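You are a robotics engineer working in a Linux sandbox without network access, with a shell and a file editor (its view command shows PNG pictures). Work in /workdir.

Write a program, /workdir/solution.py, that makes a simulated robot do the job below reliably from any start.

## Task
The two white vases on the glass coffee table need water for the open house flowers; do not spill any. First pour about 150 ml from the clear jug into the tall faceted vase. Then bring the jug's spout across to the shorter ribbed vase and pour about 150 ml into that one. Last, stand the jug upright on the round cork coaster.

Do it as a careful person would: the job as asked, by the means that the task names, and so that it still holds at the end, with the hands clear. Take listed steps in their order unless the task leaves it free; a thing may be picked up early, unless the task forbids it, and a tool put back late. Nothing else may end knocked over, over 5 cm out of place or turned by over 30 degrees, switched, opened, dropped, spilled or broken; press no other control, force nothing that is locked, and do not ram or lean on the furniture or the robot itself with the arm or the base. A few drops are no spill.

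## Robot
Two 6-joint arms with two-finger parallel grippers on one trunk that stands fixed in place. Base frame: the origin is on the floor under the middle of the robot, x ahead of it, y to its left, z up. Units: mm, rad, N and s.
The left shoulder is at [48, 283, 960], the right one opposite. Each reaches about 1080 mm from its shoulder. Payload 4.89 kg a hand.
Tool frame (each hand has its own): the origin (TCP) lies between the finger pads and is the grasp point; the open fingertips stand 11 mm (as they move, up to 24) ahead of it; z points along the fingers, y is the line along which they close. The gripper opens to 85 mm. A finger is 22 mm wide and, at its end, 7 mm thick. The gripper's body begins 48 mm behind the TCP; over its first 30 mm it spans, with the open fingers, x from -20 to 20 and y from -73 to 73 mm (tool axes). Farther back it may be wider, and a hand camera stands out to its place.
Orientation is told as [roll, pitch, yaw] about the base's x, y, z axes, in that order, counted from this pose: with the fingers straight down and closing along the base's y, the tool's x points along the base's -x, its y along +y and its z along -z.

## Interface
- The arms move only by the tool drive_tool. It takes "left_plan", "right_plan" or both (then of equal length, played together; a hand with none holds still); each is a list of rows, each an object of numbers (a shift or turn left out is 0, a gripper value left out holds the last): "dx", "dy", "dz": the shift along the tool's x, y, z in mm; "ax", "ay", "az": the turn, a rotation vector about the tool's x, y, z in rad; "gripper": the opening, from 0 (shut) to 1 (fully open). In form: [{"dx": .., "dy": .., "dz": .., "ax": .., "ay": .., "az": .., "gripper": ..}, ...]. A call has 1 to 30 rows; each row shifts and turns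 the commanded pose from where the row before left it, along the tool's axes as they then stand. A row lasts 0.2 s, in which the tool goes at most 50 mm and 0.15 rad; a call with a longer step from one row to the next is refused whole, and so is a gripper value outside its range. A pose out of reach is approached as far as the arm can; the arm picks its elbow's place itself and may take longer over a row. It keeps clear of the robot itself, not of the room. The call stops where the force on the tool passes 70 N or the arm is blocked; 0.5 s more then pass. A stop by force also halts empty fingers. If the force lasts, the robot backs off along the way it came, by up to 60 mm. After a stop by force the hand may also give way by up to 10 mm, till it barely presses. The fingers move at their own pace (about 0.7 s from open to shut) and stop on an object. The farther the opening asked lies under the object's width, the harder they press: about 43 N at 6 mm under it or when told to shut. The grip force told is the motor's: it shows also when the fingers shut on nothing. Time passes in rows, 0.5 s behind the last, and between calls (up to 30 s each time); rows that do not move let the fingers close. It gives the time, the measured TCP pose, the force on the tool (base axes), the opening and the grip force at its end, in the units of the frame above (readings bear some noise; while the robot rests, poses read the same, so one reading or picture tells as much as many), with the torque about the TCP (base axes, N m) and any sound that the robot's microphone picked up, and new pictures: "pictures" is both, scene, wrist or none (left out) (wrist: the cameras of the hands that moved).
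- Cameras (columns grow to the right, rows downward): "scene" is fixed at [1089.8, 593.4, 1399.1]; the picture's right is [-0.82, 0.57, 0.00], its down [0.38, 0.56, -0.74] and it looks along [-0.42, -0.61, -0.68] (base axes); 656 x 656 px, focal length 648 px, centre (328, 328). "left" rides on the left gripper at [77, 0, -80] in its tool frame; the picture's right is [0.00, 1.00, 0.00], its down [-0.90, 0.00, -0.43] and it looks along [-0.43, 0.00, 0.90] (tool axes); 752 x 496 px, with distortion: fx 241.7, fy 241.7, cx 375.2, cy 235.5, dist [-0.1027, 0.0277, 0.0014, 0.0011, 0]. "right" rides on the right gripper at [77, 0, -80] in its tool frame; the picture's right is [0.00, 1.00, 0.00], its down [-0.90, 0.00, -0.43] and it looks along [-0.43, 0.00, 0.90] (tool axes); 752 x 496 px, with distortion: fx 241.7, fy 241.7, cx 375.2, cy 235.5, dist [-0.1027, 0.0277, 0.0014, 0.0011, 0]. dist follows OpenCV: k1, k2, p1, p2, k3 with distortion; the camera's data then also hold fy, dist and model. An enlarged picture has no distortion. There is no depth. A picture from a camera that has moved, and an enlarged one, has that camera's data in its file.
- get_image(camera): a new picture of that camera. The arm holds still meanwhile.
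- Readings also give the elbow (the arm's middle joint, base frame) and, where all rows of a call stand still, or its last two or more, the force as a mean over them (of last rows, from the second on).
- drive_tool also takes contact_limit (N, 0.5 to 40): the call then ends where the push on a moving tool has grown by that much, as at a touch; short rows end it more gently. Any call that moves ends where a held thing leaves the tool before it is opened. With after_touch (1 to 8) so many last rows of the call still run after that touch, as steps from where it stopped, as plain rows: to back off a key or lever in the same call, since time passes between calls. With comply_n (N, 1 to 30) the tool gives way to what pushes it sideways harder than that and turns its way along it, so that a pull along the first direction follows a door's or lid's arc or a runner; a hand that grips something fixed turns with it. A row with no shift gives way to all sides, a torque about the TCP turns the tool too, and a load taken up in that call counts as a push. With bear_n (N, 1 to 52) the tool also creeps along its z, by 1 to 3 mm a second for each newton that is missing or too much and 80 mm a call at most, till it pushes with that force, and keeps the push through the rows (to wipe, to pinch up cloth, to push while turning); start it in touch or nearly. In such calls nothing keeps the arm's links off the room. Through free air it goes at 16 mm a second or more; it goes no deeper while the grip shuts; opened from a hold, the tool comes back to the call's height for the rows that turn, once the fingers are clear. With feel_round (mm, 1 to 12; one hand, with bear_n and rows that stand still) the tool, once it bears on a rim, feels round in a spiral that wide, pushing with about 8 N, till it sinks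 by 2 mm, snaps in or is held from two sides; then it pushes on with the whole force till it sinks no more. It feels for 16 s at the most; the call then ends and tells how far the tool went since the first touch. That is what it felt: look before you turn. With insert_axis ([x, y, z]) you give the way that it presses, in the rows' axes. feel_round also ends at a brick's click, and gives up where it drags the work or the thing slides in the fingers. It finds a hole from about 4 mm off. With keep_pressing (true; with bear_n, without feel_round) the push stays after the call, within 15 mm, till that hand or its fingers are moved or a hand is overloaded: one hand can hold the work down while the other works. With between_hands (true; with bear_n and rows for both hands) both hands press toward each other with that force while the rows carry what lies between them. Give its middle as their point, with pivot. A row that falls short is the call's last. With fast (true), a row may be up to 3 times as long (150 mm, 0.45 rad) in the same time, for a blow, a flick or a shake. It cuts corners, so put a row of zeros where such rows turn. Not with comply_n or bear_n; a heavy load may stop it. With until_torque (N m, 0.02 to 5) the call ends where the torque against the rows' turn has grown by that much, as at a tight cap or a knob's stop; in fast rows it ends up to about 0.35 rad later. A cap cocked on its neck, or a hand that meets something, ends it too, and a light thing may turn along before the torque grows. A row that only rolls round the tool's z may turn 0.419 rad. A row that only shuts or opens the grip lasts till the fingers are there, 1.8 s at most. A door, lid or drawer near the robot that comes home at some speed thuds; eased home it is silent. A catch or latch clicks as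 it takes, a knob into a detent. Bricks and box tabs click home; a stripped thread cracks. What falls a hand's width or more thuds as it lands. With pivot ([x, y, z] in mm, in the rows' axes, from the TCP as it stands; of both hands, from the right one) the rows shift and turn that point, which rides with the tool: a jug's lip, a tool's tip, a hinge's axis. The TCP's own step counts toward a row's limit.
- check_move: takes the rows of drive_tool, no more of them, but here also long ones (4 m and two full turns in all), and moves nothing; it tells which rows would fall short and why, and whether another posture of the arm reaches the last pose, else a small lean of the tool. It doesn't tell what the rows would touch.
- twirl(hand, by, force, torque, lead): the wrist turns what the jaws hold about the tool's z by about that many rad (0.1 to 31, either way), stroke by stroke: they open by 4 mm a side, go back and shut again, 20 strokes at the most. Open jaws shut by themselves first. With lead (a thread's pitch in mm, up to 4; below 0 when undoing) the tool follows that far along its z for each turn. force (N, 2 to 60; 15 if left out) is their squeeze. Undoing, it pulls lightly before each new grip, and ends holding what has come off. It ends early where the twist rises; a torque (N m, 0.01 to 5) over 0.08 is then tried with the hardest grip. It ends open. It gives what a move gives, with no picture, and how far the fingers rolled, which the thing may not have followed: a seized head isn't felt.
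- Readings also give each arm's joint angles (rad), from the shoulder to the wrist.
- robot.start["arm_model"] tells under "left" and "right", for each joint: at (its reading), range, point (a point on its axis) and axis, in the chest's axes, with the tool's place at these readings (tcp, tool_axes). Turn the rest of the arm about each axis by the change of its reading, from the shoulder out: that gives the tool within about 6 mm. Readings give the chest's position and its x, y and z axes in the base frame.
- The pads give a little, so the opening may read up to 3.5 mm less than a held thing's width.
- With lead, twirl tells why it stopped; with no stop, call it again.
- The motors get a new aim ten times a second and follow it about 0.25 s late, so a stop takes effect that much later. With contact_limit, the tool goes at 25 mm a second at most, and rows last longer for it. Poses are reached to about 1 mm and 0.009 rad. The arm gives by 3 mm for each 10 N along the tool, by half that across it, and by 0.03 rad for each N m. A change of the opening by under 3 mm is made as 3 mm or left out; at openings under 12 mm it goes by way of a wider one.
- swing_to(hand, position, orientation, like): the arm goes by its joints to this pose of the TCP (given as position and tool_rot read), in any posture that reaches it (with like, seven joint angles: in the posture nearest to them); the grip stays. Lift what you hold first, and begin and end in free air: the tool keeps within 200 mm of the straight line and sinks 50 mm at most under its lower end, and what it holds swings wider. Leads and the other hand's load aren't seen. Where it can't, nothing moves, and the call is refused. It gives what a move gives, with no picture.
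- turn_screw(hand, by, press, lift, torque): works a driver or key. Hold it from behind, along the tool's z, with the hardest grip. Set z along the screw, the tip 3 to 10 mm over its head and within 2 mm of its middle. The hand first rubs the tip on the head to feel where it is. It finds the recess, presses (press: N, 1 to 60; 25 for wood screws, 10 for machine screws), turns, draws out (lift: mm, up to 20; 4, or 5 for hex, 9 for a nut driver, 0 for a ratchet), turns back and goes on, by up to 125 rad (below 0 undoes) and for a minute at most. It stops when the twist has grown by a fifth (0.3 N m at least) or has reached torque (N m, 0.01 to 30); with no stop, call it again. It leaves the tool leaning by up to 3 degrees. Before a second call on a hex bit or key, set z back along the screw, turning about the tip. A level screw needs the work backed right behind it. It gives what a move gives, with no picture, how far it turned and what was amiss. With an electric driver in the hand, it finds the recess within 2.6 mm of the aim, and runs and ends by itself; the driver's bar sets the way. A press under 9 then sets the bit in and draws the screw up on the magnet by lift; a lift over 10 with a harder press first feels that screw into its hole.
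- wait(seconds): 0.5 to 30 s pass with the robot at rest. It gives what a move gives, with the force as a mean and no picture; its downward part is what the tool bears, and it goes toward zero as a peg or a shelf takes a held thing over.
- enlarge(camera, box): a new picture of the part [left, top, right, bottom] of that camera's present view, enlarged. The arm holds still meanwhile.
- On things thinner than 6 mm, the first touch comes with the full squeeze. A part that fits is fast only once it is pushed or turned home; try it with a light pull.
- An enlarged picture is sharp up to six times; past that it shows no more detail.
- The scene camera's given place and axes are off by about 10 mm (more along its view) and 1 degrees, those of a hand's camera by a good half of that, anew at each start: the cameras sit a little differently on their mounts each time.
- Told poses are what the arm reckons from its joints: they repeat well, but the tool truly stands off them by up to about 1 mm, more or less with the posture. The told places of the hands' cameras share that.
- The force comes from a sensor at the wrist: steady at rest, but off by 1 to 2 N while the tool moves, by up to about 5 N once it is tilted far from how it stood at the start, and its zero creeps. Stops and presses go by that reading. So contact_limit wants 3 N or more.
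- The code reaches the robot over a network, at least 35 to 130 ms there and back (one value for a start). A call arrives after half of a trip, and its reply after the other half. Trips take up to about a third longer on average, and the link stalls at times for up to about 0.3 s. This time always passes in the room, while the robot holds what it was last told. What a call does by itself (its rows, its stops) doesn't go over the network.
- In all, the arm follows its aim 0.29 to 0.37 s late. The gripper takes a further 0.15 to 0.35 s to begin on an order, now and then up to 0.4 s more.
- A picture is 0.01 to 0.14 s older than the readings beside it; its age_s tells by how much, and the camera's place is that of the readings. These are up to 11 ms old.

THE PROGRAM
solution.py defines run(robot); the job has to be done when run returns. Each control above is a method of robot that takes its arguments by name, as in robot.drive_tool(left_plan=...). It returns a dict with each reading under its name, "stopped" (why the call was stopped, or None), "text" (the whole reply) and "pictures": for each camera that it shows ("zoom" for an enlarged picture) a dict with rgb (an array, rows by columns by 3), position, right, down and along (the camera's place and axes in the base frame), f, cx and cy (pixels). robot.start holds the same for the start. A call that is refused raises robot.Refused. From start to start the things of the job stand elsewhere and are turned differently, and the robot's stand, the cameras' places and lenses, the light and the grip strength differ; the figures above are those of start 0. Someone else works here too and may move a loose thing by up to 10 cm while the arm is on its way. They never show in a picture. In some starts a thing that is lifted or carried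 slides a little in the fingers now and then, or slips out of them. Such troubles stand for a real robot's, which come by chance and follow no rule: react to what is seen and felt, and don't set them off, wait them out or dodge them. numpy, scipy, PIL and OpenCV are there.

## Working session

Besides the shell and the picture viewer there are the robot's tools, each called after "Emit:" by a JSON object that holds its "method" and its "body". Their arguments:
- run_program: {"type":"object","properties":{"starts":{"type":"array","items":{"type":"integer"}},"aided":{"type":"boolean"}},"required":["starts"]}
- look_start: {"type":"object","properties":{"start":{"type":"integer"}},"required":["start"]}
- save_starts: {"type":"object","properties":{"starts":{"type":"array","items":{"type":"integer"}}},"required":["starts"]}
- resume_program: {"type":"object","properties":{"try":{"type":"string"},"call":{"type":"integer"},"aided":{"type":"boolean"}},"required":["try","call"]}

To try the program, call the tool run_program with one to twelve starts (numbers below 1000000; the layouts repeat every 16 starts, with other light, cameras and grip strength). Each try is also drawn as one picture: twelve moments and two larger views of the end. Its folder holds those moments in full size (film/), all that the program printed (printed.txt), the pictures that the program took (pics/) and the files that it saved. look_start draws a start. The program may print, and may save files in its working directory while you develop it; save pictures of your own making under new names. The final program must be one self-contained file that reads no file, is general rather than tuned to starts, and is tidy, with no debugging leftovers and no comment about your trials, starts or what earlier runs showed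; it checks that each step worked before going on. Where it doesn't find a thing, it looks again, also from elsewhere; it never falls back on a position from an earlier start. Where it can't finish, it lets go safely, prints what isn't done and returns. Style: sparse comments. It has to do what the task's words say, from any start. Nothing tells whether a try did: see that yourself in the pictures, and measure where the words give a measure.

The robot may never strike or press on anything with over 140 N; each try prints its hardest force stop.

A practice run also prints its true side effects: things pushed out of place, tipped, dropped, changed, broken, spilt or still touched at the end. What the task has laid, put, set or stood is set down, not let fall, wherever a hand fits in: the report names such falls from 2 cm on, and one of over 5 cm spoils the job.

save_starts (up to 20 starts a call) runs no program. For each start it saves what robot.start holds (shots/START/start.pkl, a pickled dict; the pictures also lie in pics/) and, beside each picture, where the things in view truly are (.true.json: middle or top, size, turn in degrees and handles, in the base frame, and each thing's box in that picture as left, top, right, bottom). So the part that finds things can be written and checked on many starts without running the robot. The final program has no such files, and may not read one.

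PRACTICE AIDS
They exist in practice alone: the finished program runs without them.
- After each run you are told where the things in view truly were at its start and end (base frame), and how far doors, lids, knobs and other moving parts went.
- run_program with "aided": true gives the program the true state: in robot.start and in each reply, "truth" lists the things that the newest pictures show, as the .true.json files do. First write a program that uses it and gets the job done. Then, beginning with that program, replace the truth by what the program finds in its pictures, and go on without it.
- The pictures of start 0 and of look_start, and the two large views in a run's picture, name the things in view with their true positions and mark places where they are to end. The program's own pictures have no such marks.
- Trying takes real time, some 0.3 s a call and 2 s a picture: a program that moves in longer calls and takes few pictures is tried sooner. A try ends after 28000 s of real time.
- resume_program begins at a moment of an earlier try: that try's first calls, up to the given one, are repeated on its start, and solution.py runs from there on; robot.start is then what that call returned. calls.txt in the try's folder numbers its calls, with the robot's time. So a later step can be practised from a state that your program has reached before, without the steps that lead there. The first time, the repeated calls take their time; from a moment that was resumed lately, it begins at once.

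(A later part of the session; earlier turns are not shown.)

```bash
cd /workdir && cat -n dev/main.py | sed -n '470,$p'
```

```text
   470	        self.doubt -= gain @ self.SOURCES @ self.doubt
   471	        misfit = (miss * (trust @ miss)).sum(0)
   472	        shares = np.cumsum(np.exp((misfit.min() - misfit) / 2))
   473	        kept = np.searchsorted(shares, (np.arange(self.COUNT) + 0.5) / self.COUNT * shares[-1])
   474	        self.above_lip, self.poured, self.errors = self.above_lip[kept], self.poured[kept], self.errors[:, kept]
   475	        return np.median(self.poured), np.median(self.above_lip)
   476	
   477	
   478	# ---------------------------------------------------------------- the job
   479	
   480	# In the jug's frame: the origin is the middle of the rim, x points to the spout.
   481	LIP = np.array([61.5, 0.0, -1.0])
   482	CENTRE_OF_MASS = np.array([10.0, 0.0, -125.0])
   483	IN_HANDLE = np.array([-71.0, -12.0, -83.0]), axes([0, -1, 0], np.array([-1.0, 0, 0]))
   484	THROUGH_HANDLE = np.array([-74.0, -12.0, -72.0]), IN_HANDLE[1]  # where the loop is widest
   485	ON_HANDLE = np.array([-78.0, 0.0, -17.0])
   486	SIDEWAYS = np.array([0.3, 0.7, 2.0, 1.3, -1.9, -1.5])  # the posture with wrist travel for pouring
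   487	
   488	# Eye, target and the picture's top.
   489	LEFT_VIEWS = [([700, 260, 1150], [810, 160, 620], [-1, 0, 0]), ([660, 400, 1080], [780, 200, 620], [-0.2, 1, 0]),
   490	              ([600, 300, 1200], [800, 100, 620], [-1, 0, 0]), ([760, 380, 1100], [820, 200, 620], [-1, 0.5, 0])]
   491	RIGHT_VIEWS = [([690, -130, 1190], [800, 130, 620], [-1, -0.3, 0]), ([720, -340, 1190], [800, 100, 640], [-0.2, -1, 0]),
   492	               ([560, -260, 1230], [800, 100, 640], [-1, -0.5, 0]), ([820, -230, 1170], [820, 120, 640], [0, -1, 0])]
   493	TABLE_MIDDLE = np.array([820.0, 100.0, TABLE_Z])
   494	
   495	
   496	class Job:
   497	    def __init__(self, robot):
   498	        self.hand, self.watcher = Arm(robot, "left"), Arm(robot, "right")
   499	        self.scene = Camera(robot, "scene", 12.0, 0.017)
   500	        self.places = {}
   501	        self.hold = None  # the tool's pose in the jug's frame, while it is held
   502	        self.dry_tilt = 55.0  # degrees at which nothing runs out yet
   503	
   504	    # ---- looking
   505	
   506	    def survey(self):
   507	        """Finds all things and calibrates the cameras on them."""
   508	        hands = [self.hand.camera, self.watcher.camera]
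   509	        for _ in range(3):
   510	            found = {}
   511	            for number, (left, right) in enumerate(zip(LEFT_VIEWS, RIGHT_VIEWS)):
   512	                self.watcher.look_from(*right)
   513	                self.hand.look_from(*left)
   514	                for thing in THINGS:
   515	                    self.collect(thing, hands, found)
   516	                if number and len(found) == len(THINGS):
   517	                    break
   518	            missing = [thing.name for thing in THINGS if thing not in found]
   519	            if missing:
   520	                raise Trouble("could not find the " + " and the ".join(missing))
   521	            self.places, mismatch = calibrate(hands + [self.scene], found)
   522	            if mismatch < 2.5:
   523	                return
   524	            for camera in hands + [self.scene]:
   525	                camera.mount = np.zeros(6)
   526	        raise Trouble("the views of the table do not agree")
   527	
   528	    def collect(self, thing, hands, found):
   529	        if thing in found:
   530	            places, cameras = [found[thing][0].standing(thing.z)], hands
   531	        else:
   532	            places = candidates([c.wide for c in hands], thing, raised((TABLE_MIDDLE, np.eye(3)), thing.height), 600, 2.0)
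   533	            cameras = hands + [self.scene]
   534	        for place in places:
   535	            seen = [camera.sight(thing, place, 7 * camera.spread[0]) for camera in cameras]
   536	            seen = [s for s in seen if s and s.quality > 0.8]
   537	            if len(seen) > 1 or thing in found:
   538	                found.setdefault(thing, []).extend(seen)
   539	                return
   540	
   541	    def glance(self, thing, near, held=False):
   542	        """The best sighting of the thing near a pose, and those that are nearly as good and agree with it."""
   543	        for reach, quality in ((25, 0.6), (60 if held else 130, 0.75)):
   544	            seen = [camera.sight(thing, near, reach, held) for camera in (self.watcher.camera, self.scene)]
   545	            seen = sorted((s for s in seen if s and s.quality > quality), key=lambda s: -s.quality)
   546	            if seen:
   547	                return [s for s in seen if s.quality > seen[0].quality - 0.1 and s.agrees_with(seen[0], near[0][2])]
   548	        return []
   549	
   550	    def search(self, thing, near, held=False):
   551	        """Like glance, but from other viewpoints too while the thing is not seen well."""
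   552	        seen = self.glance(thing, near, held)
   553	        for eye, _, top in RIGHT_VIEWS[1:] + RIGHT_VIEWS[:1]:
   554	            if any(sighting.quality > 0.72 for sighting in seen):
   555	                break
   556	            if self.watcher.reaches([camera_pose(eye, near[0], top)], self.watcher.joints):
   557	                self.watcher.look_from(eye, near[0], top)
   558	                seen = self.glance(thing, near, held) or seen
   559	        return seen
   560	
   561	    def has_moved(self, thing, may_be_hidden=False):
   562	        """Looks at a standing thing again and notes its new place, if it has one."""
   563	        old = self.places[thing]
   564	        seen = self.glance(thing, old) if may_be_hidden else self.search(thing, old)
   565	        if not seen and not may_be_hidden:
   566	            raise Trouble(f"lost sight of the {thing.name}")
   567	        news = [s.standing(old[0][2]) for s in seen]
   568	        slack = [5, 0.07 if thing.spout else np.inf]
   569	        if not news or any(np.all(gap(old, new) < slack) for new in news + [mean_pose(news)]):
   570	            return False
   571	        self.places[thing] = mean_pose(news)
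   572	        return True
   573	
   574	    def look_closely(self):
   575	        """Corrects the standing jug's place by the camera of the hand that is to take it."""
   576	        self.hand.camera.look()
   577	        old = self.places[JUG]
   578	        seen = self.hand.camera.sight(JUG, old, 20)
   579	        if seen and seen.quality > 0.72 and gap(old, seen.pose)[1] < 0.2:
   580	            self.places[JUG] = mean_pose([old, seen.standing(old[0][2])])
   581	
   582	    def check_hold(self):
   583	        """Sees how the upright jug sits in the hand, and tells whether that is fit for pouring."""
   584	        seen = self.search(JUG, self.jug, held=True)
   585	        if not seen:
   586	            return False
   587	        rotation = mean_pose([s.pose for s in seen])[1]
   588	        # One view tells depth poorly: take the point nearest to the lines of sight and, weakly, the hand's word.
   589	        weights, points = [0.1 * np.eye(3)], [self.hand.pose[0] - rotation @ self.hold[0]]
   590	        for sighting in seen:
   591	            ray = unit(sighting.pose[0] - sighting.view.eye)
   592	            weights.append(np.eye(3) - np.outer(ray, ray))
   593	            points.append(sighting.pose[0])
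   594	        position = np.linalg.solve(sum(weights), sum(w @ p for w, p in zip(weights, points)))
   595	        self.hold = compose(inverse((position, rotation)), self.hand.pose)
   596	        return np.all(gap(self.hold, IN_HANDLE) < [20, 0.17])
   597	
   598	    # ---- the jug in the hand
   599	
   600	    @property
   601	    def jug(self):
   602	        return compose(self.hand.pose, inverse(self.hold))
   603	
   604	    @property
   605	    def jug_tilt(self):
   606	        return np.degrees(np.arccos(self.jug[1][2, 2]))
   607	
   608	    def bring(self, jug, **options):
   609	        return self.hand.move(compose(jug, self.hold), **{"step": 22, "angle": 0.06, **options})
   610	
   611	    def lift(self):
   612	        position, rotation = self.jug
   613	        self.bring((np.r_[position[:2], CARRY_Z], about_z(heading_of(rotation))))
   614	
   615	    def can_take(self, jug):
   616	        grasp = compose(jug, IN_HANDLE)
   617	        way = [raised(backed(grasp, 80), 250), backed(grasp, 80), grasp, raised(grasp, CARRY_Z - JUG.z)]
   618	        return np.radians(25) < heading_of(jug[1]) < np.radians(135) and self.hand.reaches(way, SIDEWAYS)
   619	
   620	    def turn_jug(self):
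   621	        """Spins the jug on the table by its handle, round the side away from the vases."""
   622	        position, rotation = self.places[JUG]
   623	        start = (heading_of(rotation) + np.radians(120)) % (2 * np.pi) - np.radians(120)
   624	        ends = sorted(np.radians([45, 55, 65, 75, 85, 95, 105]), key=lambda end: abs(end - start))
   625	        for end, side in product([*ends, *np.radians([112, 119, 126])], (1.0, -1.0)):
   626	            pinch = ON_HANDLE, axes(-UP, np.array([side, 0, 0]))
   627	
   628	            def way(s):
   629	                return compose((position, about_z(start + s * (end - start))), pinch)
   630	
   631	            poses = [raised(way(0), 180)] + [way(s) for s in np.linspace(0, 1, 12)] + [raised(way(1), 180)]
   632	            takes = all(self.can_take((position, about_z(end + error))) for error in (-0.06, 0.06))
   633	            if takes and self.hand.reaches(poses, self.hand.home):
   634	                break
   635	        else:
   636	            raise Trouble("the jug's handle is out of reach")
   637	        self.hand.swing(poses[0], self.hand.home)
   638	        self.hand.grip(55)
   639	        if self.has_moved(JUG):
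   640	            return
   641	        if self.hand.move(way(0), contact_limit=6) and 12 < self.hand.grip(0) < 28:
   642	            self.hand.follow(way, step=8, angle=0.07, contact_limit=30)
   643	        self.withdraw()
   644	        self.has_moved(JUG)
   645	
   646	    def take_jug(self):
   647	        """One attempt to spread the fingers inside the handle and raise the jug a little."""
   648	        above = raised(backed(compose(self.places[JUG], IN_HANDLE), 80), 250)
   649	        self.hand.swing(above, SIDEWAYS)
   650	        self.hand.grip(14)
   651	        if self.has_moved(JUG):
   652	            return False
   653	        self.look_closely()
   654	        entry, grasp = compose(self.places[JUG], THROUGH_HANDLE), compose(self.places[JUG], IN_HANDLE)
   655	        if not self.hand.move(backed(entry, 80), contact_limit=8) or self.has_moved(JUG):
   656	            self.hand.move(above)
   657	        else:
   658	            if self.hand.move(entry, step=10, contact_limit=5) and not self.has_moved(JUG):
   659	                self.hand.move(grasp, step=4)
   660	                if 64 < self.hand.grip(85) < 83 and self.comes_up(grasp):
   661	                    return True
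   662	            self.withdraw()
   663	        self.has_moved(JUG)
   664	        return False
   665	
   666	    def comes_up(self, grasp):
   667	        empty = self.hand.load()
   668	        if self.hand.move(raised(grasp, 40), step=4, contact_limit=35) and self.hand.load() - empty > 4:
   669	            self.hold = IN_HANDLE
   670	            return True
   671	        self.hand.move(grasp, step=4, contact_limit=10)
   672	        return False
   673	
   674	    def pick_up(self):
   675	        for _ in range(8):
   676	            if not self.can_take(self.places[JUG]):
   677	                self.turn_jug()
   678	            elif self.take_jug():
   679	                if self.check_hold():
   680	                    self.lift()
   681	                    return
   682	                self.let_go(self.places[JUG])
   683	        raise Trouble("could not get hold of the jug")
   684	
   685	    # ---- pouring
   686	
   687	    def pouring(self, vase, heading, tilt):
   688	        """The jug's pose at this tilt (degrees) on its way from upright to over the vase's mouth."""
   689	        tilts = [0, 30, 55, 66]
   690	        back = np.interp(tilt, tilts, [120, 60, vase.radius - 14, vase.radius - 18])
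   691	        over = np.interp(tilt, tilts, [165, 128, 58, 19])
   692	        rotation = about_z(heading) @ turn([0, np.radians(tilt), 0])
   693	        return self.places[vase][0] + about_z(heading) @ [-back, 0, over] - rotation @ LIP, rotation
   694	
   695	    def tilt(self, vase, heading, start, end, angle=0.05):
   696	        self.hand.follow(lambda s: compose(self.pouring(vase, heading, start + s * (end - start)), self.hold),
   697	                         step=18, angle=angle)
   698	
   699	    def pouring_heading(self, vase, other):
   700	        """A heading of the spout that the arm can pour with, clear of the other vase."""
   701	        for heading in np.radians([40, 50, 30, 60, 20, 70, 10, 80, 0, 90]):
   702	            jugs = [self.pouring(vase, heading, tilt) for tilt in (0, 30, 55, 70, FULL_TILT + 1)]
   703	            tools = [compose(jug, self.hold) for jug in jugs]
   704	            body = [jug[0] - depth * jug[1][:, 2] for jug in jugs for depth in (30, 100, 160)]
   705	            body += [backed(tool, by)[0] for tool in tools for by in (0, 80, 160, 240, 320)]
   706	            offsets = np.array(body) - self.places[other][0]
   707	            room = np.hypot(np.maximum(np.hypot(*offsets.T[:2]) - 50, 0), np.maximum(offsets[:, 2], 0))
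   708	            if room.min() > 78 and self.hand.reaches(tools, self.hand.joints):
   709	                return heading
   710	        raise Trouble(f"found no way to pour into the {vase.name}")
   711	
   712	    def aim(self, vase, other, tilt):
   713	        """Brings the spout over the vase's mouth, tilted short of pouring; gives its heading."""
   714	        for _ in range(5):
   715	            heading = self.pouring_heading(vase, other)
   716	            upright = self.pouring(vase, heading, 0)
   717	            self.bring(raised(upright, CARRY_Z - upright[0][2]))
   718	            if self.has_moved(vase) | self.has_moved(other, may_be_hidden=True):
   719	                continue
   720	            self.bring(upright)
   721	            if not self.check_hold():
   722	                self.put_back()
   723	                self.pick_up()
   724	            elif not self.has_moved(vase, may_be_hidden=True):
   725	                self.tilt(vase, heading, 0, tilt)
   726	                aimed_at = self.places[vase]
   727	                if not self.has_moved(vase, may_be_hidden=True):
   728	                    return heading
   729	                self.places[vase], moved_to = aimed_at, self.places[vase]
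   730	                self.tilt(vase, heading, tilt, 0)
   731	                self.places[vase] = moved_to
   732	            self.lift()
   733	        raise Trouble(f"could not get the spout over the {vase.name}")
   734	
   735	    def weigh(self):
   736	        """The resting jug's weight in ml of water, by the force and by the moment about the force sensor."""
   737	        load = self.hand.load()
   738	        tool, (rim, rotation) = self.hand.pose, self.jug
   739	        sensor = backed(tool, SENSOR_BEHIND)[0]
   740	        moment = 1000 * self.hand.reading("wrist_torque") + np.cross(tool[0] - sensor, self.hand.reading("force"))
   741	        axis = np.cross(UP, rotation[:, 1])
   742	        lever = np.cross(UP, rim + rotation @ CENTRE_OF_MASS - sensor) @ axis
   743	        return np.array([load, moment @ axis / lever]) / 0.00981
   744	
   745	    def pour(self, vase, other):
   746	        tilt = self.dry_tilt
   747	        heading = self.aim(vase, other, tilt)
   748	        meter = Meter(self.hand.time, self.jug_tilt)
   749	        while True:
   750	            weights = self.weigh()
   751	            poured, above_lip = meter.weighed(self.hand.time, weights)
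   752	            poured += 1.1 * flow(above_lip)  # it runs on that long before the spout is up
   753	            if poured + max(0.5 * flow(above_lip), 2) > DOSE or (tilt >= FULL_TILT and meter.readings > 15):
   754	                break
   755	            more = (min(DOSE - poured + 17, 54) - above_lip) / (capacity(tilt) - capacity(tilt + 1))
   756	            if meter.readings >= 5 and more > 0.45 and tilt < FULL_TILT:
   757	                more = min(more, 1.7)
   758	                self.tilt(vase, heading, tilt, tilt + more)
   759	                tilt += more
   760	                meter.tilted(self.hand.time, self.jug_tilt)
   761	        self.dry_tilt = max(tilt - 13, 55)
   762	        self.tilt(vase, heading, tilt, tilt - 8, angle=0.1)
   763	        self.tilt(vase, heading, tilt - 8, 0)
   764	        self.lift()
   765	        if abs(poured - DOSE) > 20:
   766	            raise Trouble(f"about {poured:.0f} ml went into the {vase.name}")
   767	        print(f"Poured about {poured:.0f} ml into the {vase.name}.")
   768	
   769	    # ---- setting down
   770	
   771	    def standing_pose(self, foot):
   772	        for heading in np.radians([55, 45, 65, 35, 75, 25, 90, 15, 105, 0, 120]):
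   773	            jug = foot + JUG.height * UP, about_z(heading)
   774	            tool = compose(jug, self.hold)
   775	            way = [raised(tool, CARRY_Z - jug[0][2]), tool, backed(tool, 80), raised(backed(tool, 80), 250)]
   776	            if self.hand.reaches(way, self.hand.joints):
   777	                return jug
   778	        raise Trouble("the place for the jug is out of reach")
   779	
   780	    def withdraw(self):
   781	        """Frees the fingers from the handle, whether they pinch it or are spread in it, and goes up."""
   782	        pinching = self.hand.pose[1][2, 2] < -0.7
   783	        self.hand.grip(35 if pinching else 14)
   784	        if self.hold is not None:
   785	            clear, self.hold = compose(self.jug, THROUGH_HANDLE), None
   786	            self.hand.move((clear[0], self.hand.pose[1]), step=4, contact_limit=8)
   787	        if self.hand.pose[0][2] < CLEAR_Z:
   788	            self.hand.move(backed(self.hand.pose, 80), step=12)
   789	            position, rotation = self.hand.pose
   790	            self.hand.move((np.r_[position[:2], CLEAR_Z], rotation))
   791	
   792	    def let_go(self, jug):
   793	        """Lowers the jug till it stands, takes the hand away and looks where the jug is."""
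   794	        hanging = self.hand.load()
   795	        for height, step, limit in ((12, 22, 10), (-12, 1.2, 7), (-12, 1.2, 7)):
   796	            touched = not self.bring(raised(jug, height), step=step, contact_limit=limit)
   797	            if touched and hanging - self.hand.load() > 4:
   798	                break
   799	        else:
   800	            raise Trouble("felt nothing under the jug")
   801	        self.places[JUG] = jug
   802	        self.withdraw()
   803	        self.has_moved(JUG)
   804	
   805	    def put_back(self):
   806	        jug = self.places[JUG]
   807	        self.lift()
   808	        self.bring(raised(jug, CARRY_Z - jug[0][2]))
   809	        self.bring(raised(jug, 80))
   810	        self.let_go(jug)
   811	
   812	    def stand_on_coaster(self):
   813	        for _ in range(6):
   814	            if self.hold is None:
   815	                self.pick_up()
   816	            jug = self.standing_pose(self.places[COASTER][0])
   817	            self.bring(raised(jug, CARRY_Z - jug[0][2]))
   818	            if self.has_moved(COASTER):
   819	                continue
   820	            self.bring(raised(jug, 130))
   821	            self.check_hold()
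   822	            self.bring(raised(jug, 60))
   823	            if self.has_moved(COASTER, may_be_hidden=True):
   824	                self.lift()
   825	                continue
   826	            self.let_go(jug)
   827	            self.has_moved(COASTER, may_be_hidden=True)
   828	            if np.hypot(*(self.places[JUG][0] - self.places[COASTER][0])[:2]) < 25:
   829	                return
   830	        raise Trouble("could not get the jug onto the middle of the coaster")
   831	
   832	    def give_up(self):
   833	        if self.hold is None:
   834	            self.withdraw()
   835	            return
   836	        if self.jug_tilt > 20:
   837	            self.bring(compose(raised(self.jug, 70), (np.zeros(3), turn([0, -0.3, 0]))))
   838	        self.put_back()
   839	
   840	
   841	def run(robot):
   842	    job = Job(robot)
   843	    steps = [("find the things on the table", job.survey),
   844	             ("pick up the jug", job.pick_up),
   845	             (f"pour into the {TALL.name}", lambda: job.pour(TALL, RIBBED)),
   846	             (f"pour into the {RIBBED.name}", lambda: job.pour(RIBBED, TALL)),
   847	             ("stand the jug on the coaster", job.stand_on_coaster)]
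   848	    try:
   849	        while steps:
   850	            steps[0][1]()
   851	            steps.pop(0)
   852	        print("The jug stands on the coaster.")
   853	    except (Trouble, robot.Refused) as trouble:
   854	        print(f"Stopped: {trouble}. Not done: {'; '.join(name for name, _ in steps)}.")
   855	        try:
   856	            job.give_up()
   857	        except (Trouble, robot.Refused) as trouble:
   858	            print(f"Could not let go and get clear: {trouble}.")
```

```bash
cd /workdir && cat dev/mk.sh; echo ----; cat dev/wrap.py; echo ----; cat dev/rec.py; echo ----; cat dev/t_det.py; echo ----; cat dev/fake.py; echo ---; cat dev/fake2.py; ls runs
```

```text
#!/bin/bash
cd /workdir; if [ "$1" = final ]; then cp dev/main.py solution.py; else cat dev/main.py dev/wrap.py "$@" > solution.py; fi; python3 -m py_compile solution.py && rm -rf __pycache__
----


# ======== dev wrapper
import builtins, pickle, traceback
np.set_printoptions(precision=2, suppress=True, linewidth=170)
_R = {}
def note(*a):
    with open('log.txt', 'a') as f: builtins.print(*a, file=f)
def marks():
    T = _R['robot'].get_image(camera='scene').get('truth')
    if not T: return {}
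    T = {t['name']: t for t in T}; out = {}
    if 'water jug' in T:
        j = T['water jug']; RJ = about_z(np.radians(j['yaw']) + np.pi); out[JUG] = (np.array(j['centre']) + RJ @ [24.5, 0, 104], RJ)
    for o in (TALL, RIBBED):
        if o.name in T: out[o] = (np.r_[T[o.name]['centre'][:2], o.z], np.eye(3))
    if 'top' in T.get('coaster', {}): out[COASTER] = (np.array(T['coaster']['top']), np.eye(3))
    return out
def fmt(p):
    return f"{p[0].round(1)} {np.degrees(Rotation.from_matrix(p[1]).as_euler('xyz')).round(1)}"
def hook(cls, name, after):
    orig = getattr(cls, name)
    def f(self, *a, **k):
        r = orig(self, *a, **k); after(self, r, *a, **k); return r
    setattr(cls, name, f)
def _survey(self, r):
    M = marks() if 'truth' in _R['robot'].start else {}
    for o, p in self.places.items():
        note('place', o.name, fmt(p), *(('ERR', p[0] - M[o][0], round(np.degrees(heading_of(M[o][1].T @ p[1])), 1) if o.spout else '') if o in M else ()))
hook(Job, 'survey', _survey)
_cal = calibrate
def calibrate(cameras, found):
    pickle.dump(([(o.name, s.view.camera.name, s.view.picture, s.pose) for o, v in found.items() for s in v], {o.name: p for o, p in marks().items()}), open('S.pkl', 'wb'))
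    r = _cal(cameras, found); note('calib', round(r[1], 2), {o.name[:4]: ''.join(s.view.camera.name[0] for s in v) for o, v in found.items()}, *[c.mount * [1, 1, 1, 57, 57, 57] for c in cameras]); return r
hook(Camera, 'sight', lambda s, r, o, near, reach, *a, **k: note('   sight', s.name, o.name[:6], reach, *((round(r.quality, 2), r.pose[0] - near[0], r.standing(near[0][2])[0][:2] - near[0][:2], np.degrees(Rotation.from_matrix(r.pose[1]).as_euler('xyz')).round(1)) if r else ('NONE',))))
hook(Job, 'has_moved', lambda s, r, o, **k: r and note('MOVED', o.name, fmt(s.places[o])))
hook(Job, 'check_hold', lambda s, r: note('hold', s.hand.state['time_s'], fmt(compose(IN_HANDLE, inverse(s.hold))), 'open', s.hand.reading('opening')))
hook(Arm, 'grip', lambda s, r, o: note('grip', s.state['time_s'], o, r, s.reading('force')))
hook(Arm, 'drive', lambda s, r, *a, **k: r and note('stopped', r, fmt(s.pose), s.reading('force')))
hook(Job, 'pouring_heading', lambda s, r, *a: note('heading', np.degrees(r)))
def _w(s, r, time, weights):
    j = _R['job']
    _R.setdefault('W', []).append(('w', time, s.tilt, weights, id(s), {k: v for k, v in j.hand.state.items() if k.startswith('left')}, j.hold))
    if r[1] > -20 or s.readings == 5: note(' w', time, 'tilt %.2f poured %.1f +- %.1f above %.1f' % (s.tilt, r[0], s.poured.std(), r[1]), weights.round(), j.hand.reading('opening'))
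    if r[0] > 50 and _R.get('snapped') is not s:
        _R['snapped'] = s; n = _R['snaps'] = _R.get('snaps', 0) + 1
        for c in (j.scene, j.watcher.camera):
            v = c.enlarged(compose(j.jug, (LIP, np.eye(3)))[0] - 15 * UP, 55)
            if v: cv2.imwrite(f'snap{n}_{c.name}.png', v.picture['rgb'][..., ::-1])
hook(Meter, 'weighed', _w)
hook(Meter, 'tilted', lambda s, r, time, tilt: _R.setdefault('W', []).append(('m', time, tilt, np.nan, id(s), None, None)))
_lc = Job.look_closely
def look_closely(self):
    old = self.places[JUG]; _lc(self); M = marks() if 'truth' in _R['robot'].start else {}
    note('CLOSE', self.places[JUG][0] - old[0], *(('ERR jug frame', fmt(compose(inverse(M[JUG]), old)), '->', fmt(compose(inverse(M[JUG]), self.places[JUG]))) if JUG in M else ()))
Job.look_closely = look_closely
hook(Job, 'give_up', lambda s, r: note('GAVE UP'))
hook(Job, 'pour', lambda s, r, *a: pickle.dump(_R['W'], open('W.pkl', 'wb')))
hook(Job, '__init__', lambda s, r, robot: _R.update(job=s))
_run = run
def run(robot):
    _R['robot'] = robot
    try: _run(robot)
    except Exception:
        note(traceback.format_exc()); print(traceback.format_exc()[-400:])
----


# records every sighting with its truth; no water is poured; extra views are taken
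_en = Camera.enlarged; _si = Camera.sight; _se = Job.search
_R['D'] = []; _R['rng'] = np.random.default_rng()
class Rec:
    def __init__(self, r): self.r = r
    def __getattr__(self, k): return getattr(self.r, k)
    def enlarge(self, **k):
        r = self.r.enlarge(**k); _R['last'] = r; return r
def sight(self, outline, near, reach, held=False):
    if not isinstance(self.robot, Rec): self.robot = Rec(self.robot)
    _R['last'] = None; s = _si(self, outline, near, reach, held); r = _R['last']
    if r:
        pic = dict(r['pictures']['zoom']); pic['rgb'] = cv2.imencode('.png', pic['rgb'])[1]
        T = r.get('truth') or []
        if not any(outline.name in t['name'] for t in T): T = T + self.robot.get_image(camera='left')['truth'] if outline is JUG and _R['job'].places else T
        _R['D'].append(dict(o=outline.name, cam=self.name, mount=self.mount.copy(), near=near, reach=reach, held=held, pic=pic, truth=T,
                            surveyed=bool(_R['job'].places), got=s and (s.pose, s.quality), hand=_R['job'].hand.pose))
    return s
def search(self, thing, near, held=False):
    seen = _se(self, thing, near, held)
    if thing is JUG and _R['rng'].random() < .5:
        back = self.watcher.pose; eye, _, top = RIGHT_VIEWS[_R['rng'].integers(4)]
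        self.scene.sight(thing, near, 60 if held else 130, held)
        if self.watcher.reaches([camera_pose(eye, near[0], top)], self.watcher.joints):
            self.watcher.look_from(eye, near[0], top); self.watcher.camera.sight(thing, near, 25, held)
            self.watcher.move(back); self.watcher.camera.look()
    return seen
def pour(self, vase, other):
    h = self.aim(vase, other, 55); self.tilt(vase, h, 55, 0); self.lift()
Camera.sight = sight; Job.search = search; Job.pour = pour
_run2 = run
def run(robot):
    _run2(robot); j = _R['job']
    pickle.dump((_R['D'], {c.name: c.mount for c in (j.hand.camera, j.watcher.camera, j.scene)}), open('D.pkl', 'wb'))
----
"""usage: t_det.py tag which [old=>new ...]; reruns sight() on all recorded views"""
import sys,pickle,glob,os,time as T
os.environ['OMP_NUM_THREADS']=os.environ['OPENBLAS_NUM_THREADS']='1'
src=open('/workdir/dev/main.py').read()
for a in sys.argv[3:]:
    x,y=a.split('=>'); assert x in src,x; src=src.replace(x,y)
exec(src); cv2.setNumThreads(1)
np.set_printoptions(precision=2,suppress=True,linewidth=200)
O={o.name:o for o in THINGS}
def truth(d):
    o=O[d['o']]
    for t in d['truth']:
        if o is JUG and t['name']=='water jug':
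            R=about_z(np.radians(t['yaw']+180)); return np.array(t['centre'])+R@[24.5,0,104],R
        if o is COASTER and t['name']=='coaster': return np.r_[t['centre'][:2],o.z] if 'centre' in t else np.array(t['top']),np.eye(3)
        if t['name']==o.name: return np.r_[t['centre'][:2],o.z],np.eye(3)
def load():
    S=[]
    for f in sorted(glob.glob('/workdir/runs/0[2-9][5-9]*/D.pkl')+glob.glob('/workdir/runs/0[3-9][0-4]*/D.pkl')):
        D,M=pickle.load(open(f,'rb'))
        for i,d in enumerate(D):
            d['id']=f.split('/')[-2][1:].replace('_start','s')+':%d'%i; d['true']=truth(d); d['final']=M[d['cam']]
            if d['true'] is not None and np.linalg.norm(d['true'][0]-d['near'][0])<40: S.append(d)
    return S
def view(d):
    cam=Camera.__new__(Camera); cam.mount=d['final']; cam.name=d['cam']; pic=dict(d['pic']); pic['rgb']=cv2.imdecode(pic['rgb'],1)
    v=View(pic,cam); cam.enlarged=lambda *a:v; return cam,v
def one(k):
    d=S[k]; cam,v=view(d); o=O[d['o']]; p,R=d['true']; rng=np.random.default_rng(k); out=[]
    near=d['near'] if d['held'] else (p+np.r_[rng.uniform(-8,8,2),0],about_z(rng.uniform(.5,5.8))@R)
    s=cam.sight(o,near,d['reach'],d['held'])
    if s is None: return 0,np.nan,np.nan
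    q=s.standing(p[2]); return s.quality,np.linalg.norm(q[0]-p),np.degrees(heading_of(R.T@q[1])) if o.spout else 0
def fp(k):
    d=F[k]; cam,v=view(d); qs=[0]
    J=truth({'o':'jug','truth':d['truth']})
    for pose in candidates([v],JUG,(d['near'][0],np.eye(3)),100,1.5):
        s=Sighting(v,JUG,pose,[5,5,8,.05,.05,.05])
        if J is None or np.linalg.norm(s.standing(J[0][2])[0]-J[0])>25: qs.append(s.quality)
    return max(qs)
if __name__=='__main__':
    from multiprocessing import Pool
    A=load(); S=[d for d in A if (d['o']=='jug')==(sys.argv[2]!='other')]; t0=T.time(); F=A[::4]
    with Pool() as P: o=np.array(P.map(one,range(len(S)),4))
    pickle.dump(([d['id'] for d in S],o),open(f'/tmp/det_{sys.argv[1]}.pkl','wb'))
    for name,m in [((c,h),np.array([d['cam']==c and d['held']==h for d in S])) for c in('left','right','scene') for h in(False,True)]:
        if not m.any(): continue
        ok=m&(o[:,0]>0); bad=ok&((o[:,1]>20)|(abs(o[:,2])>6)); g=ok&~bad
        print(sys.argv[1],name,'n',m.sum(),'none',(m&~ok).sum(),'bad',bad.sum(),'q',np.percentile(o[g,0],[5,25,50]),'pos',np.percentile(o[g,1],[50,90,100]),'head',np.percentile(abs(o[g,2]),[50,90,100]))
        for i in np.where(bad)[0]: print('      ',S[i]['id'],S[i]['o'][:4],S[i]['reach'],o[i])
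    print('none:',' '.join(S[i]['id']+S[i]['cam'][0] for i in np.where(o[:,0]==0)[0]),'| %.0f s'%(T.time()-t0))
    if sys.argv[2]=='jug':
        with Pool() as P: q=np.array(P.map(fp,range(len(F)),4))
        print('false positives',np.sort(q)[-6:],[F[i]['id'] for i in np.argsort(q)[-3:]],np.median(q))
----


# fakes troubles: things that stand elsewhere than believed, a bad hold, blocked views, a failure
_R['snap'] = True
_sv = Job.survey; _ch = Job.check_hold; _gl = Job.glance; _we = Job.weigh
def survey(self):
    _sv(self); rng = _R['rng'] = np.random.default_rng(int(_R['robot'].start['left_position'][0] * 10))
    for o in THINGS:
        a = rng.uniform(0, 2 * np.pi); d = rng.uniform(30, 100) * np.array([np.cos(a), np.sin(a), 0])
        p, R = self.places[o]; self.places[o] = (p + d, about_z(rng.uniform(-.4, .4)) @ R); note('FAKE', o.name, d)
    _R['mode'] = MODES[int(_R['robot'].start['left_position'][1] * 10) % len(MODES)]; print('MODE', _R['mode']); _R['n'] = 0
def check_hold(self):
    r = _ch(self); _R['n'] += 1
    return r and not (_R['mode'] == 'hold' and _R['n'] in (1, 4))
def glance(self, thing, near, **k):
    import inspect
    if _R['mode'] == 'blind' and inspect.stack()[1].function == 'search' and _R['rng'].random() < .55: note('BLIND'); return []
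    return _gl(self, thing, near, **k)
def weigh(self):
    if _R['mode'] == 'fail' and self.jug_tilt > 73: raise Trouble('made up')
    return _we(self)
MODES = ['hold', 'blind', 'fail', 'blind']
Job.survey = survey; Job.check_hold = check_hold; Job.glance = glance; Job.weigh = weigh
---


# fakes a bad hold at the first pick-up, before the second pour and over the coaster
_R['snap'] = True
_ch = Job.check_hold
def check_hold(self):
    r = _ch(self); _R['n'] = _R.get('n', 0) + 1
    return r and _R['n'] not in (1, 4)
Job.check_hold = check_hold
002_start2
003_start1
003_start10
003_start12
003_start5
003_start8
004_start1
004_start10
004_start12
004_start5
004_start8
005_start8
006_start8
007_start8
008_start16
008_start18
008_start19
008_start23
009_start17
009_start20
009_start21
009_start22
009_start24
009_start25
009_start26
009_start27
009_start28
009_start29
009_start30
009_start31
010_start24
010_start26
011_start32
011_start33
012_start32
012_start33
013_start34
013_start35
013_start36
013_start37
013_start38
013_start39
013_start40
013_start41
014_start35
015_start35
015_start39
015_start42
015_start43
016_start35
017_start44
017_start45
017_start46
017_start47
017_start48
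017_start49
018_start50
018_start51
018_start52
018_start53
018_start54
018_start55
018_start56
018_start57
018_start58
018_start59
019_start67
019_start68
019_start69
019_start70
019_start71
019_start74
020_start100
020_start101
020_start102
020_start103
021_start75
021_start83
022_start83
023_start80
023_start83
023_start84
024_start104
024_start105
024_start106
024_start107
024_start108
024_start109
024_start110
024_start111
024_start112
024_start113
024_start114
024_start115
025_start115
025_start116
025_start119
025_start131
025_start135
025_start147
025_start60
025_start61
025_start62
025_start63
025_start96
025_start99
```

```bash
cd /workdir && nproc && python3 dev/t_det.py a jug; python3 dev/t_det.py o other; python3 dev/t_det.py o2 other 'TOL=0.75=>TOL=0.5' 'reaches=(3, 2, 1.8)=>reaches=(4, 2, 1.2)'
```

```text
2
a ('left', False) n 36 none 0 bad 0 q [0.68 0.92 0.97] pos [1.84 3.34 5.02] head [0.26 0.53 0.66]
a ('right', False) n 113 none 1 bad 0 q [0.73 0.84 0.95] pos [1.39 3.62 4.83] head [0.37 1.31 2.01]
a ('right', True) n 79 none 2 bad 2 q [0.66 0.78 0.91] pos [2.27 4.98 7.13] head [0.6  1.97 5.43]
       25s60:37 jug 25 [0.64 1.15 6.07]
       25s63:49 jug 25 [0.67 0.3  9.66]
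a ('scene', False) n 109 none 2 bad 0 q [0.77 0.84 0.92] pos [ 3.11  8.5  18.64] head [0.51 0.98 1.95]
a ('scene', True) n 81 none 9 bad 7 q [0.69 0.79 0.86] pos [ 4.8   7.91 10.59] head [0.79 3.23 4.99]
       25s115:42 jug 25 [ 0.7   9.26 -8.59]
       25s115:44 jug 60 [ 0.66  9.58 -8.52]
       25s115:46 jug 25 [ 0.7   9.01 -7.59]
       25s115:48 jug 60 [ 0.65  9.45 -8.22]
       25s115:49 jug 60 [ 0.65  9.53 -9.03]
       25s131:36 jug 25 [0.86 3.61 7.34]
       25s135:36 jug 25 [ 0.82 15.54 12.95]
none: 25s115:32r 25s115:47r 25s60:40r 25s62:40s 25s62:42s 25s62:44s 25s62:46s 25s62:48s 25s62:50s 25s62:51s 25s62:62s 25s62:70s 25s62:76s 25s62:77s | 34 s
false positives [0.71 0.72 0.76 0.77 0.78 0.78] ['25s115:72', '25s147:65', '25s61:59'] 0.43333333333333335
o ('left', False) n 72 none 0 bad 0 q [0.9  0.99 1.  ] pos [1.63 3.41 5.  ] head [0. 0. 0.]
o ('right', False) n 228 none 54 bad 0 q [0.66 0.8  0.94] pos [1.8  3.08 8.96] head [0. 0. 0.]
o ('scene', False) n 198 none 35 bad 0 q [0.68 0.87 0.96] pos [ 1.97  4.93 17.73] head [0. 0. 0.]
none: 25s115:63r 25s115:69r 25s115:70s 25s115:71r 25s115:72s 25s115:77r 25s115:78s 25s115:79r 25s115:80s 25s116:40r 25s116:42r 25s116:48r 25s116:52r 25s116:60r 25s116:65s 25s116:66s 25s116:68s 25s116:69s 25s119:37r 25s119:43r 25s119:57r 25s119:63r 25s119:68s 25s119:70s 25s131:39r 25s131:40s 25s131:42s 25s131:65r 25s131:66s 25s131:67r 25s131:68s 25s131:72r 25s131:73s 25s131:74r 25s131:75s 25s135:37r 25s135:41r 25s135:49r 25s135:61r 25s135:69r 25s135:74s 25s135:75r 25s135:76s 25s147:70r 25s147:74r 25s147:75s 25s147:76r 25s147:77s 25s60:33r 25s60:59r 25s60:62s 25s60:66r 25s61:63r 25s61:68r 25s61:69s 25s61:70r 25s61:71s 25s62:54s 25s62:66s 25s62:71r 25s62:73r 25s62:74s 25s62:79r 25s62:80s 25s62:81r 25s62:82s 25s63:39r 25s63:55r 25s63:71r 25s96:39r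 25s96:47r 25s96:51r 25s96:53r 25s96:61r 25s96:67r 25s96:73r 25s96:77r 25s96:78s 25s96:79r 25s96:80s 25s99:57s 25s99:72r 25s99:73s 25s99:74r 25s99:75s 25s99:78r 25s99:79s 25s99:80r 25s99:81s | 16 s
o2 ('left', False) n 72 none 0 bad 0 q [0.87 0.97 1.  ] pos [1.62 3.41 5.  ] head [0. 0. 0.]
o2 ('right', False) n 228 none 67 bad 0 q [0.68 0.79 0.92] pos [1.78 2.97 5.4 ] head [0. 0. 0.]
o2 ('scene', False) n 198 none 39 bad 0 q [0.68 0.79 0.93] pos [ 2.12  4.93 15.26] head [0. 0. 0.]
none: 25s115:39r 25s115:53r 25s115:63r 25s115:69r 25s115:70s 25s115:71r 25s115:72s 25s115:77r 25s115:78s 25s115:79r 25s115:80s 25s116:40r 25s116:42r 25s116:48r 25s116:52r 25s116:60r 25s116:65s 25s116:66s 25s116:68s 25s116:69s 25s119:37r 25s119:43r 25s119:47r 25s119:57r 25s119:63r 25s119:67r 25s119:68s 25s119:69r 25s119:70s 25s131:15r 25s131:39r 25s131:40s 25s131:41r 25s131:42s 25s131:49r 25s131:59r 25s131:65r 25s131:66s 25s131:67r 25s131:68s 25s131:72r 25s131:73s 25s131:74r 25s131:75s 25s135:37r 25s135:41r 25s135:49r 25s135:51r 25s135:61r 25s135:69r 25s135:73r 25s135:74s 25s135:75r 25s135:76s 25s147:50r 25s147:70r 25s147:74r 25s147:75s 25s147:76r 25s147:77s 25s60:59r 25s60:60s 25s60:61r 25s60:62s 25s60:66r 25s61:47r 25s61:63r 25s61:68r 25s61:69s 25s61:70r 25s61:71s 25s62:54s 25s62:66s 25s62:71r 25s62:72s 25s62:74s 25s62:79r 25s62:80s 25s62:81r 25s62:82s 25s63:39r 25s63:55r 25s63:71r 25s96:39r 25s96:47r 25s96:51r 25s96:53r 25s96:61r 25s96:67r 25s96:73r 25s96:77r 25s96:78s 25s96:79r 25s96:80s 25s99:41s 25s99:47s 25s99:51s 25s99:56r 25s99:57s 25s99:72r 25s99:73s 25s99:74r 25s99:78r 25s99:79s 25s99:80r 25s99:81s | 17 s
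```

```bash
cd /workdir && grep -h "^hold" runs/024_*/log.txt runs/023_*/log.txt | head -70; cat dev/t_show.py
```

```text
hold 57.1 [ 2.6 -1.4 -1.3] [0.2 0.6 0.3] open 73.1
hold 71.2 [ 2.7 -1.7  1.5] [ 0.6  1.1 -1.5] open 73.1
hold 197.6 [-0.6 -1.9  1. ] [ 0.9  0.5 -1.8] open 73.4
hold 307.1 [ 2.7 -1.4 -1.5] [ 1.   1.3 -1.8] open 74.2
hold 57.2 [ 0.7 -1.8 -0.8] [ 0.5  1.1 -1. ] open 73.2
hold 70.9 [ 0.7 -1.2 -0.5] [-0.3  1.4 -1. ] open 73.2
hold 173.8 [-0.3 -2.8 -0.5] [ 0.4  1.2 -2.1] open 73.7
hold 283.0 [-0.5 -3.6 -0.4] [ 0.6  1.3 -2.5] open 74.0
hold 55.5 [ 0.5 -0.1 -2. ] [-0.3  0.8 -0.7] open 72.3
hold 69.0 [ 1.9 -2.4 -2.1] [-0.2  2.  -0.7] open 72.3
hold 188.7 [ 0.6 -3.9 -0.8] [ 0.4  1.8 -1.6] open 72.3
hold 290.9 [ 0.1 -5.1 -0.5] [ 0.6  2.1 -2. ] open 72.3
hold 56.8 [-1.5  0.3 -1.6] [0.7 1.2 0.7] open 73.0
hold 70.6 [-0.  -1.  -2.1] [-0.4  1.5 -0.6] open 73.3
hold 198.4 [-0.2 -3.2 -1.7] [ 0.2  1.2 -1.6] open 73.7
hold 311.0 [-0.9 -4.6 -1.6] [ 0.5  1.7 -1.8] open 74.1
hold 55.6 [ 0.4  0.1 -1.6] [0.5 0.7 0.2] open 72.9
hold 69.3 [ 1.8  1.3 -3. ] [0.5 1.8 0.5] open 72.9
hold 186.2 [ 1.7  0.2 -2. ] [ 0.6  1.1 -0.5] open 72.9
hold 290.1 [ 1.7 -2.6 -1.8] [ 0.8  1.3 -0.5] open 73.3
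hold 56.5 [ 1.5 -3.7 -1. ] [ 1.3  1.  -1.3] open 73.7
hold 71.7 [ 0.6 -1.2 -1.1] [ 0.1  1.6 -1.6] open 73.7
hold 190.2 [-0.6 -2.3 -1.4] [ 0.7  1.1 -2.4] open 73.9
hold 297.9 [ 0.4 -2.8 -2. ] [ 0.6  1.4 -2.7] open 74.5
hold 57.7 [ 1.  -2.4 -0.2] [ 0.6  1.1 -0.8] open 73.2
hold 71.6 [-0.3 -1.9  0.9] [ 0.1  1.1 -1.1] open 73.2
hold 204.9 [-1.8 -3.9 -0.1] [ 1.   0.8 -2.1] open 73.6
hold 320.1 [-0.9 -4.3 -0.5] [ 1.   1.2 -2.6] open 73.6
hold 54.1 [ 0.5 -0.1 -1.6] [-0.4  1.8 -1.5] open 72.8
hold 67.5 [ 0.3  0.9 -0.3] [-1.   1.2 -0.6] open 72.8
hold 167.2 [ 0.  -0.5  0.5] [-0.5  1.5 -1.8] open 72.8
hold 269.3 [ 0.4 -1.8  0.1] [-0.3  1.7 -2.2] open 72.8
hold 84.5 [ 0.2 -1.  -0.7] [ 0.6  0.3 -0. ] open 73.2
hold 98.4 [ 4.  -3.5  0.5] [-0.4  0.7 -2.3] open 73.2
hold 208.4 [ 3.  -2.7 -1. ] [ 0.8  0.4 -1.9] open 73.6
hold 316.2 [ 1.5 -2.2 -2.1] [ 0.8  0.5 -2.1] open 73.6
hold 53.9 [-0.6 -0.2 -0.4] [-1.4  0.8 -0. ] open 72.8
hold 67.5 [ 0.2 -1.6 -1. ] [-0.9  1.3 -0.6] open 72.8
hold 188.6 [ 0.1 -2.8  0.1] [-0.2  1.1 -1.9] open 73.2
hold 292.9 [-0.1 -3.8 -0.4] [ 0.1  1.5 -2.2] open 73.2
hold 56.8 [-0.6 -1.9 -1.1] [ 0.2  1.  -1. ] open 73.2
hold 71.0 [ 0.3 -1.7 -1.3] [-0.1  1.2 -0.8] open 73.2
hold 189.9 [ 0.6 -3.2 -0.7] [ 0.3  1.  -1.3] open 73.6
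hold 297.9 [ 0.1 -4.6 -0.9] [ 0.5  1.2 -2.1] open 74.0
hold 94.2 [ 2.  -1.6 -4.2] [ 0.4  1.  -1.2] open 72.4
hold 108.8 [ 0.7  1.8 -1.6] [ 0.1  2.7 58. ] open 72.4
hold 90.3 [-1.8 -0.7 -0.7] [0.1 0.2 0.5] open 74.5
hold 142.1 [-1.1 -1.5 -1.3] [0.3 1.  1.2] open 74.5
hold 156.5 [ 0.7 -2.5 -1.2] [-0.4  1.1 -2.7] open 74.9
hold 266.3 [ 2.8 -2.6 -0.9] [ 0.5  1.4 -1.5] open 75.2
hold 335.4 [-0.3 -1.5 -2.6] [-0.2  2.  -0.7] open 73.5
hold 353.4 [ 2.2 -2.6 -0.7] [ 0.5  1.7 -1.1] open 73.5
hold 466.5 [ 2.3 -5.6 -0.4] [ 1.   1.2 -2.1] open 73.9
hold 86.6 [ 1.6 -1.8 -0.5] [-0.5  1.  -1.3] open 74.9
hold 141.0 [ 1.5 -0.9 -0.3] [-1.   1.1 -1.5] open 74.2
hold 157.1 [-0.4  0.3 -0.8] [-1.2  1.5 -1.6] open 74.9
hold 279.4 [ 0.4 -0.1 -0.1] [-0.2  0.7 -1.6] open 75.2
hold 351.3 [ 1.7 -1.3 -0.4] [-1.1  0.9 -1.8] open 74.9
hold 370.1 [0.3 0.4 0. ] [-0.1  0.5 -1.2] open 74.9
hold 474.8 [ 1.8 -0.3  0.4] [-1.   1.3 -1.4] open 75.2
import sys; ids=sys.argv[1:]; sys.argv=sys.argv[:1]
__name__='x'; exec(open('/workdir/dev/t_det.py').read())
S={d['id']:d for d in load()}; ims=[]
for i in ids:
    d=S[i.rstrip('lrs')]; cam,v=view(d); o=O[d['o']]; p,R=d['true']; im=v.picture['rgb'].copy()
    px=v.project(p+o.points@R.T); c=px.mean(0); r=int(np.abs(px-c).max()*1.5)
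    for q in (c+(px-c)*1.25)[::3]: cv2.circle(im,tuple(int(x) for x in q),max(1,r//120),(0,255,0),-1)
    im=cv2.getRectSubPix(im,(2*r,2*r),tuple(c.astype(float))); im=cv2.resize(im,(256,256),interpolation=cv2.INTER_AREA)
    cv2.putText(im,i+' %d'%d['reach'],(2,14),0,.5,(255,255,0)); ims.append(im)
while len(ims)%6: ims.append(0*ims[0])
cv2.imwrite('/tmp/m.png',np.vstack([np.hstack(ims[k:k+6]) for k in range(0,len(ims),6)])[...,::-1])
```

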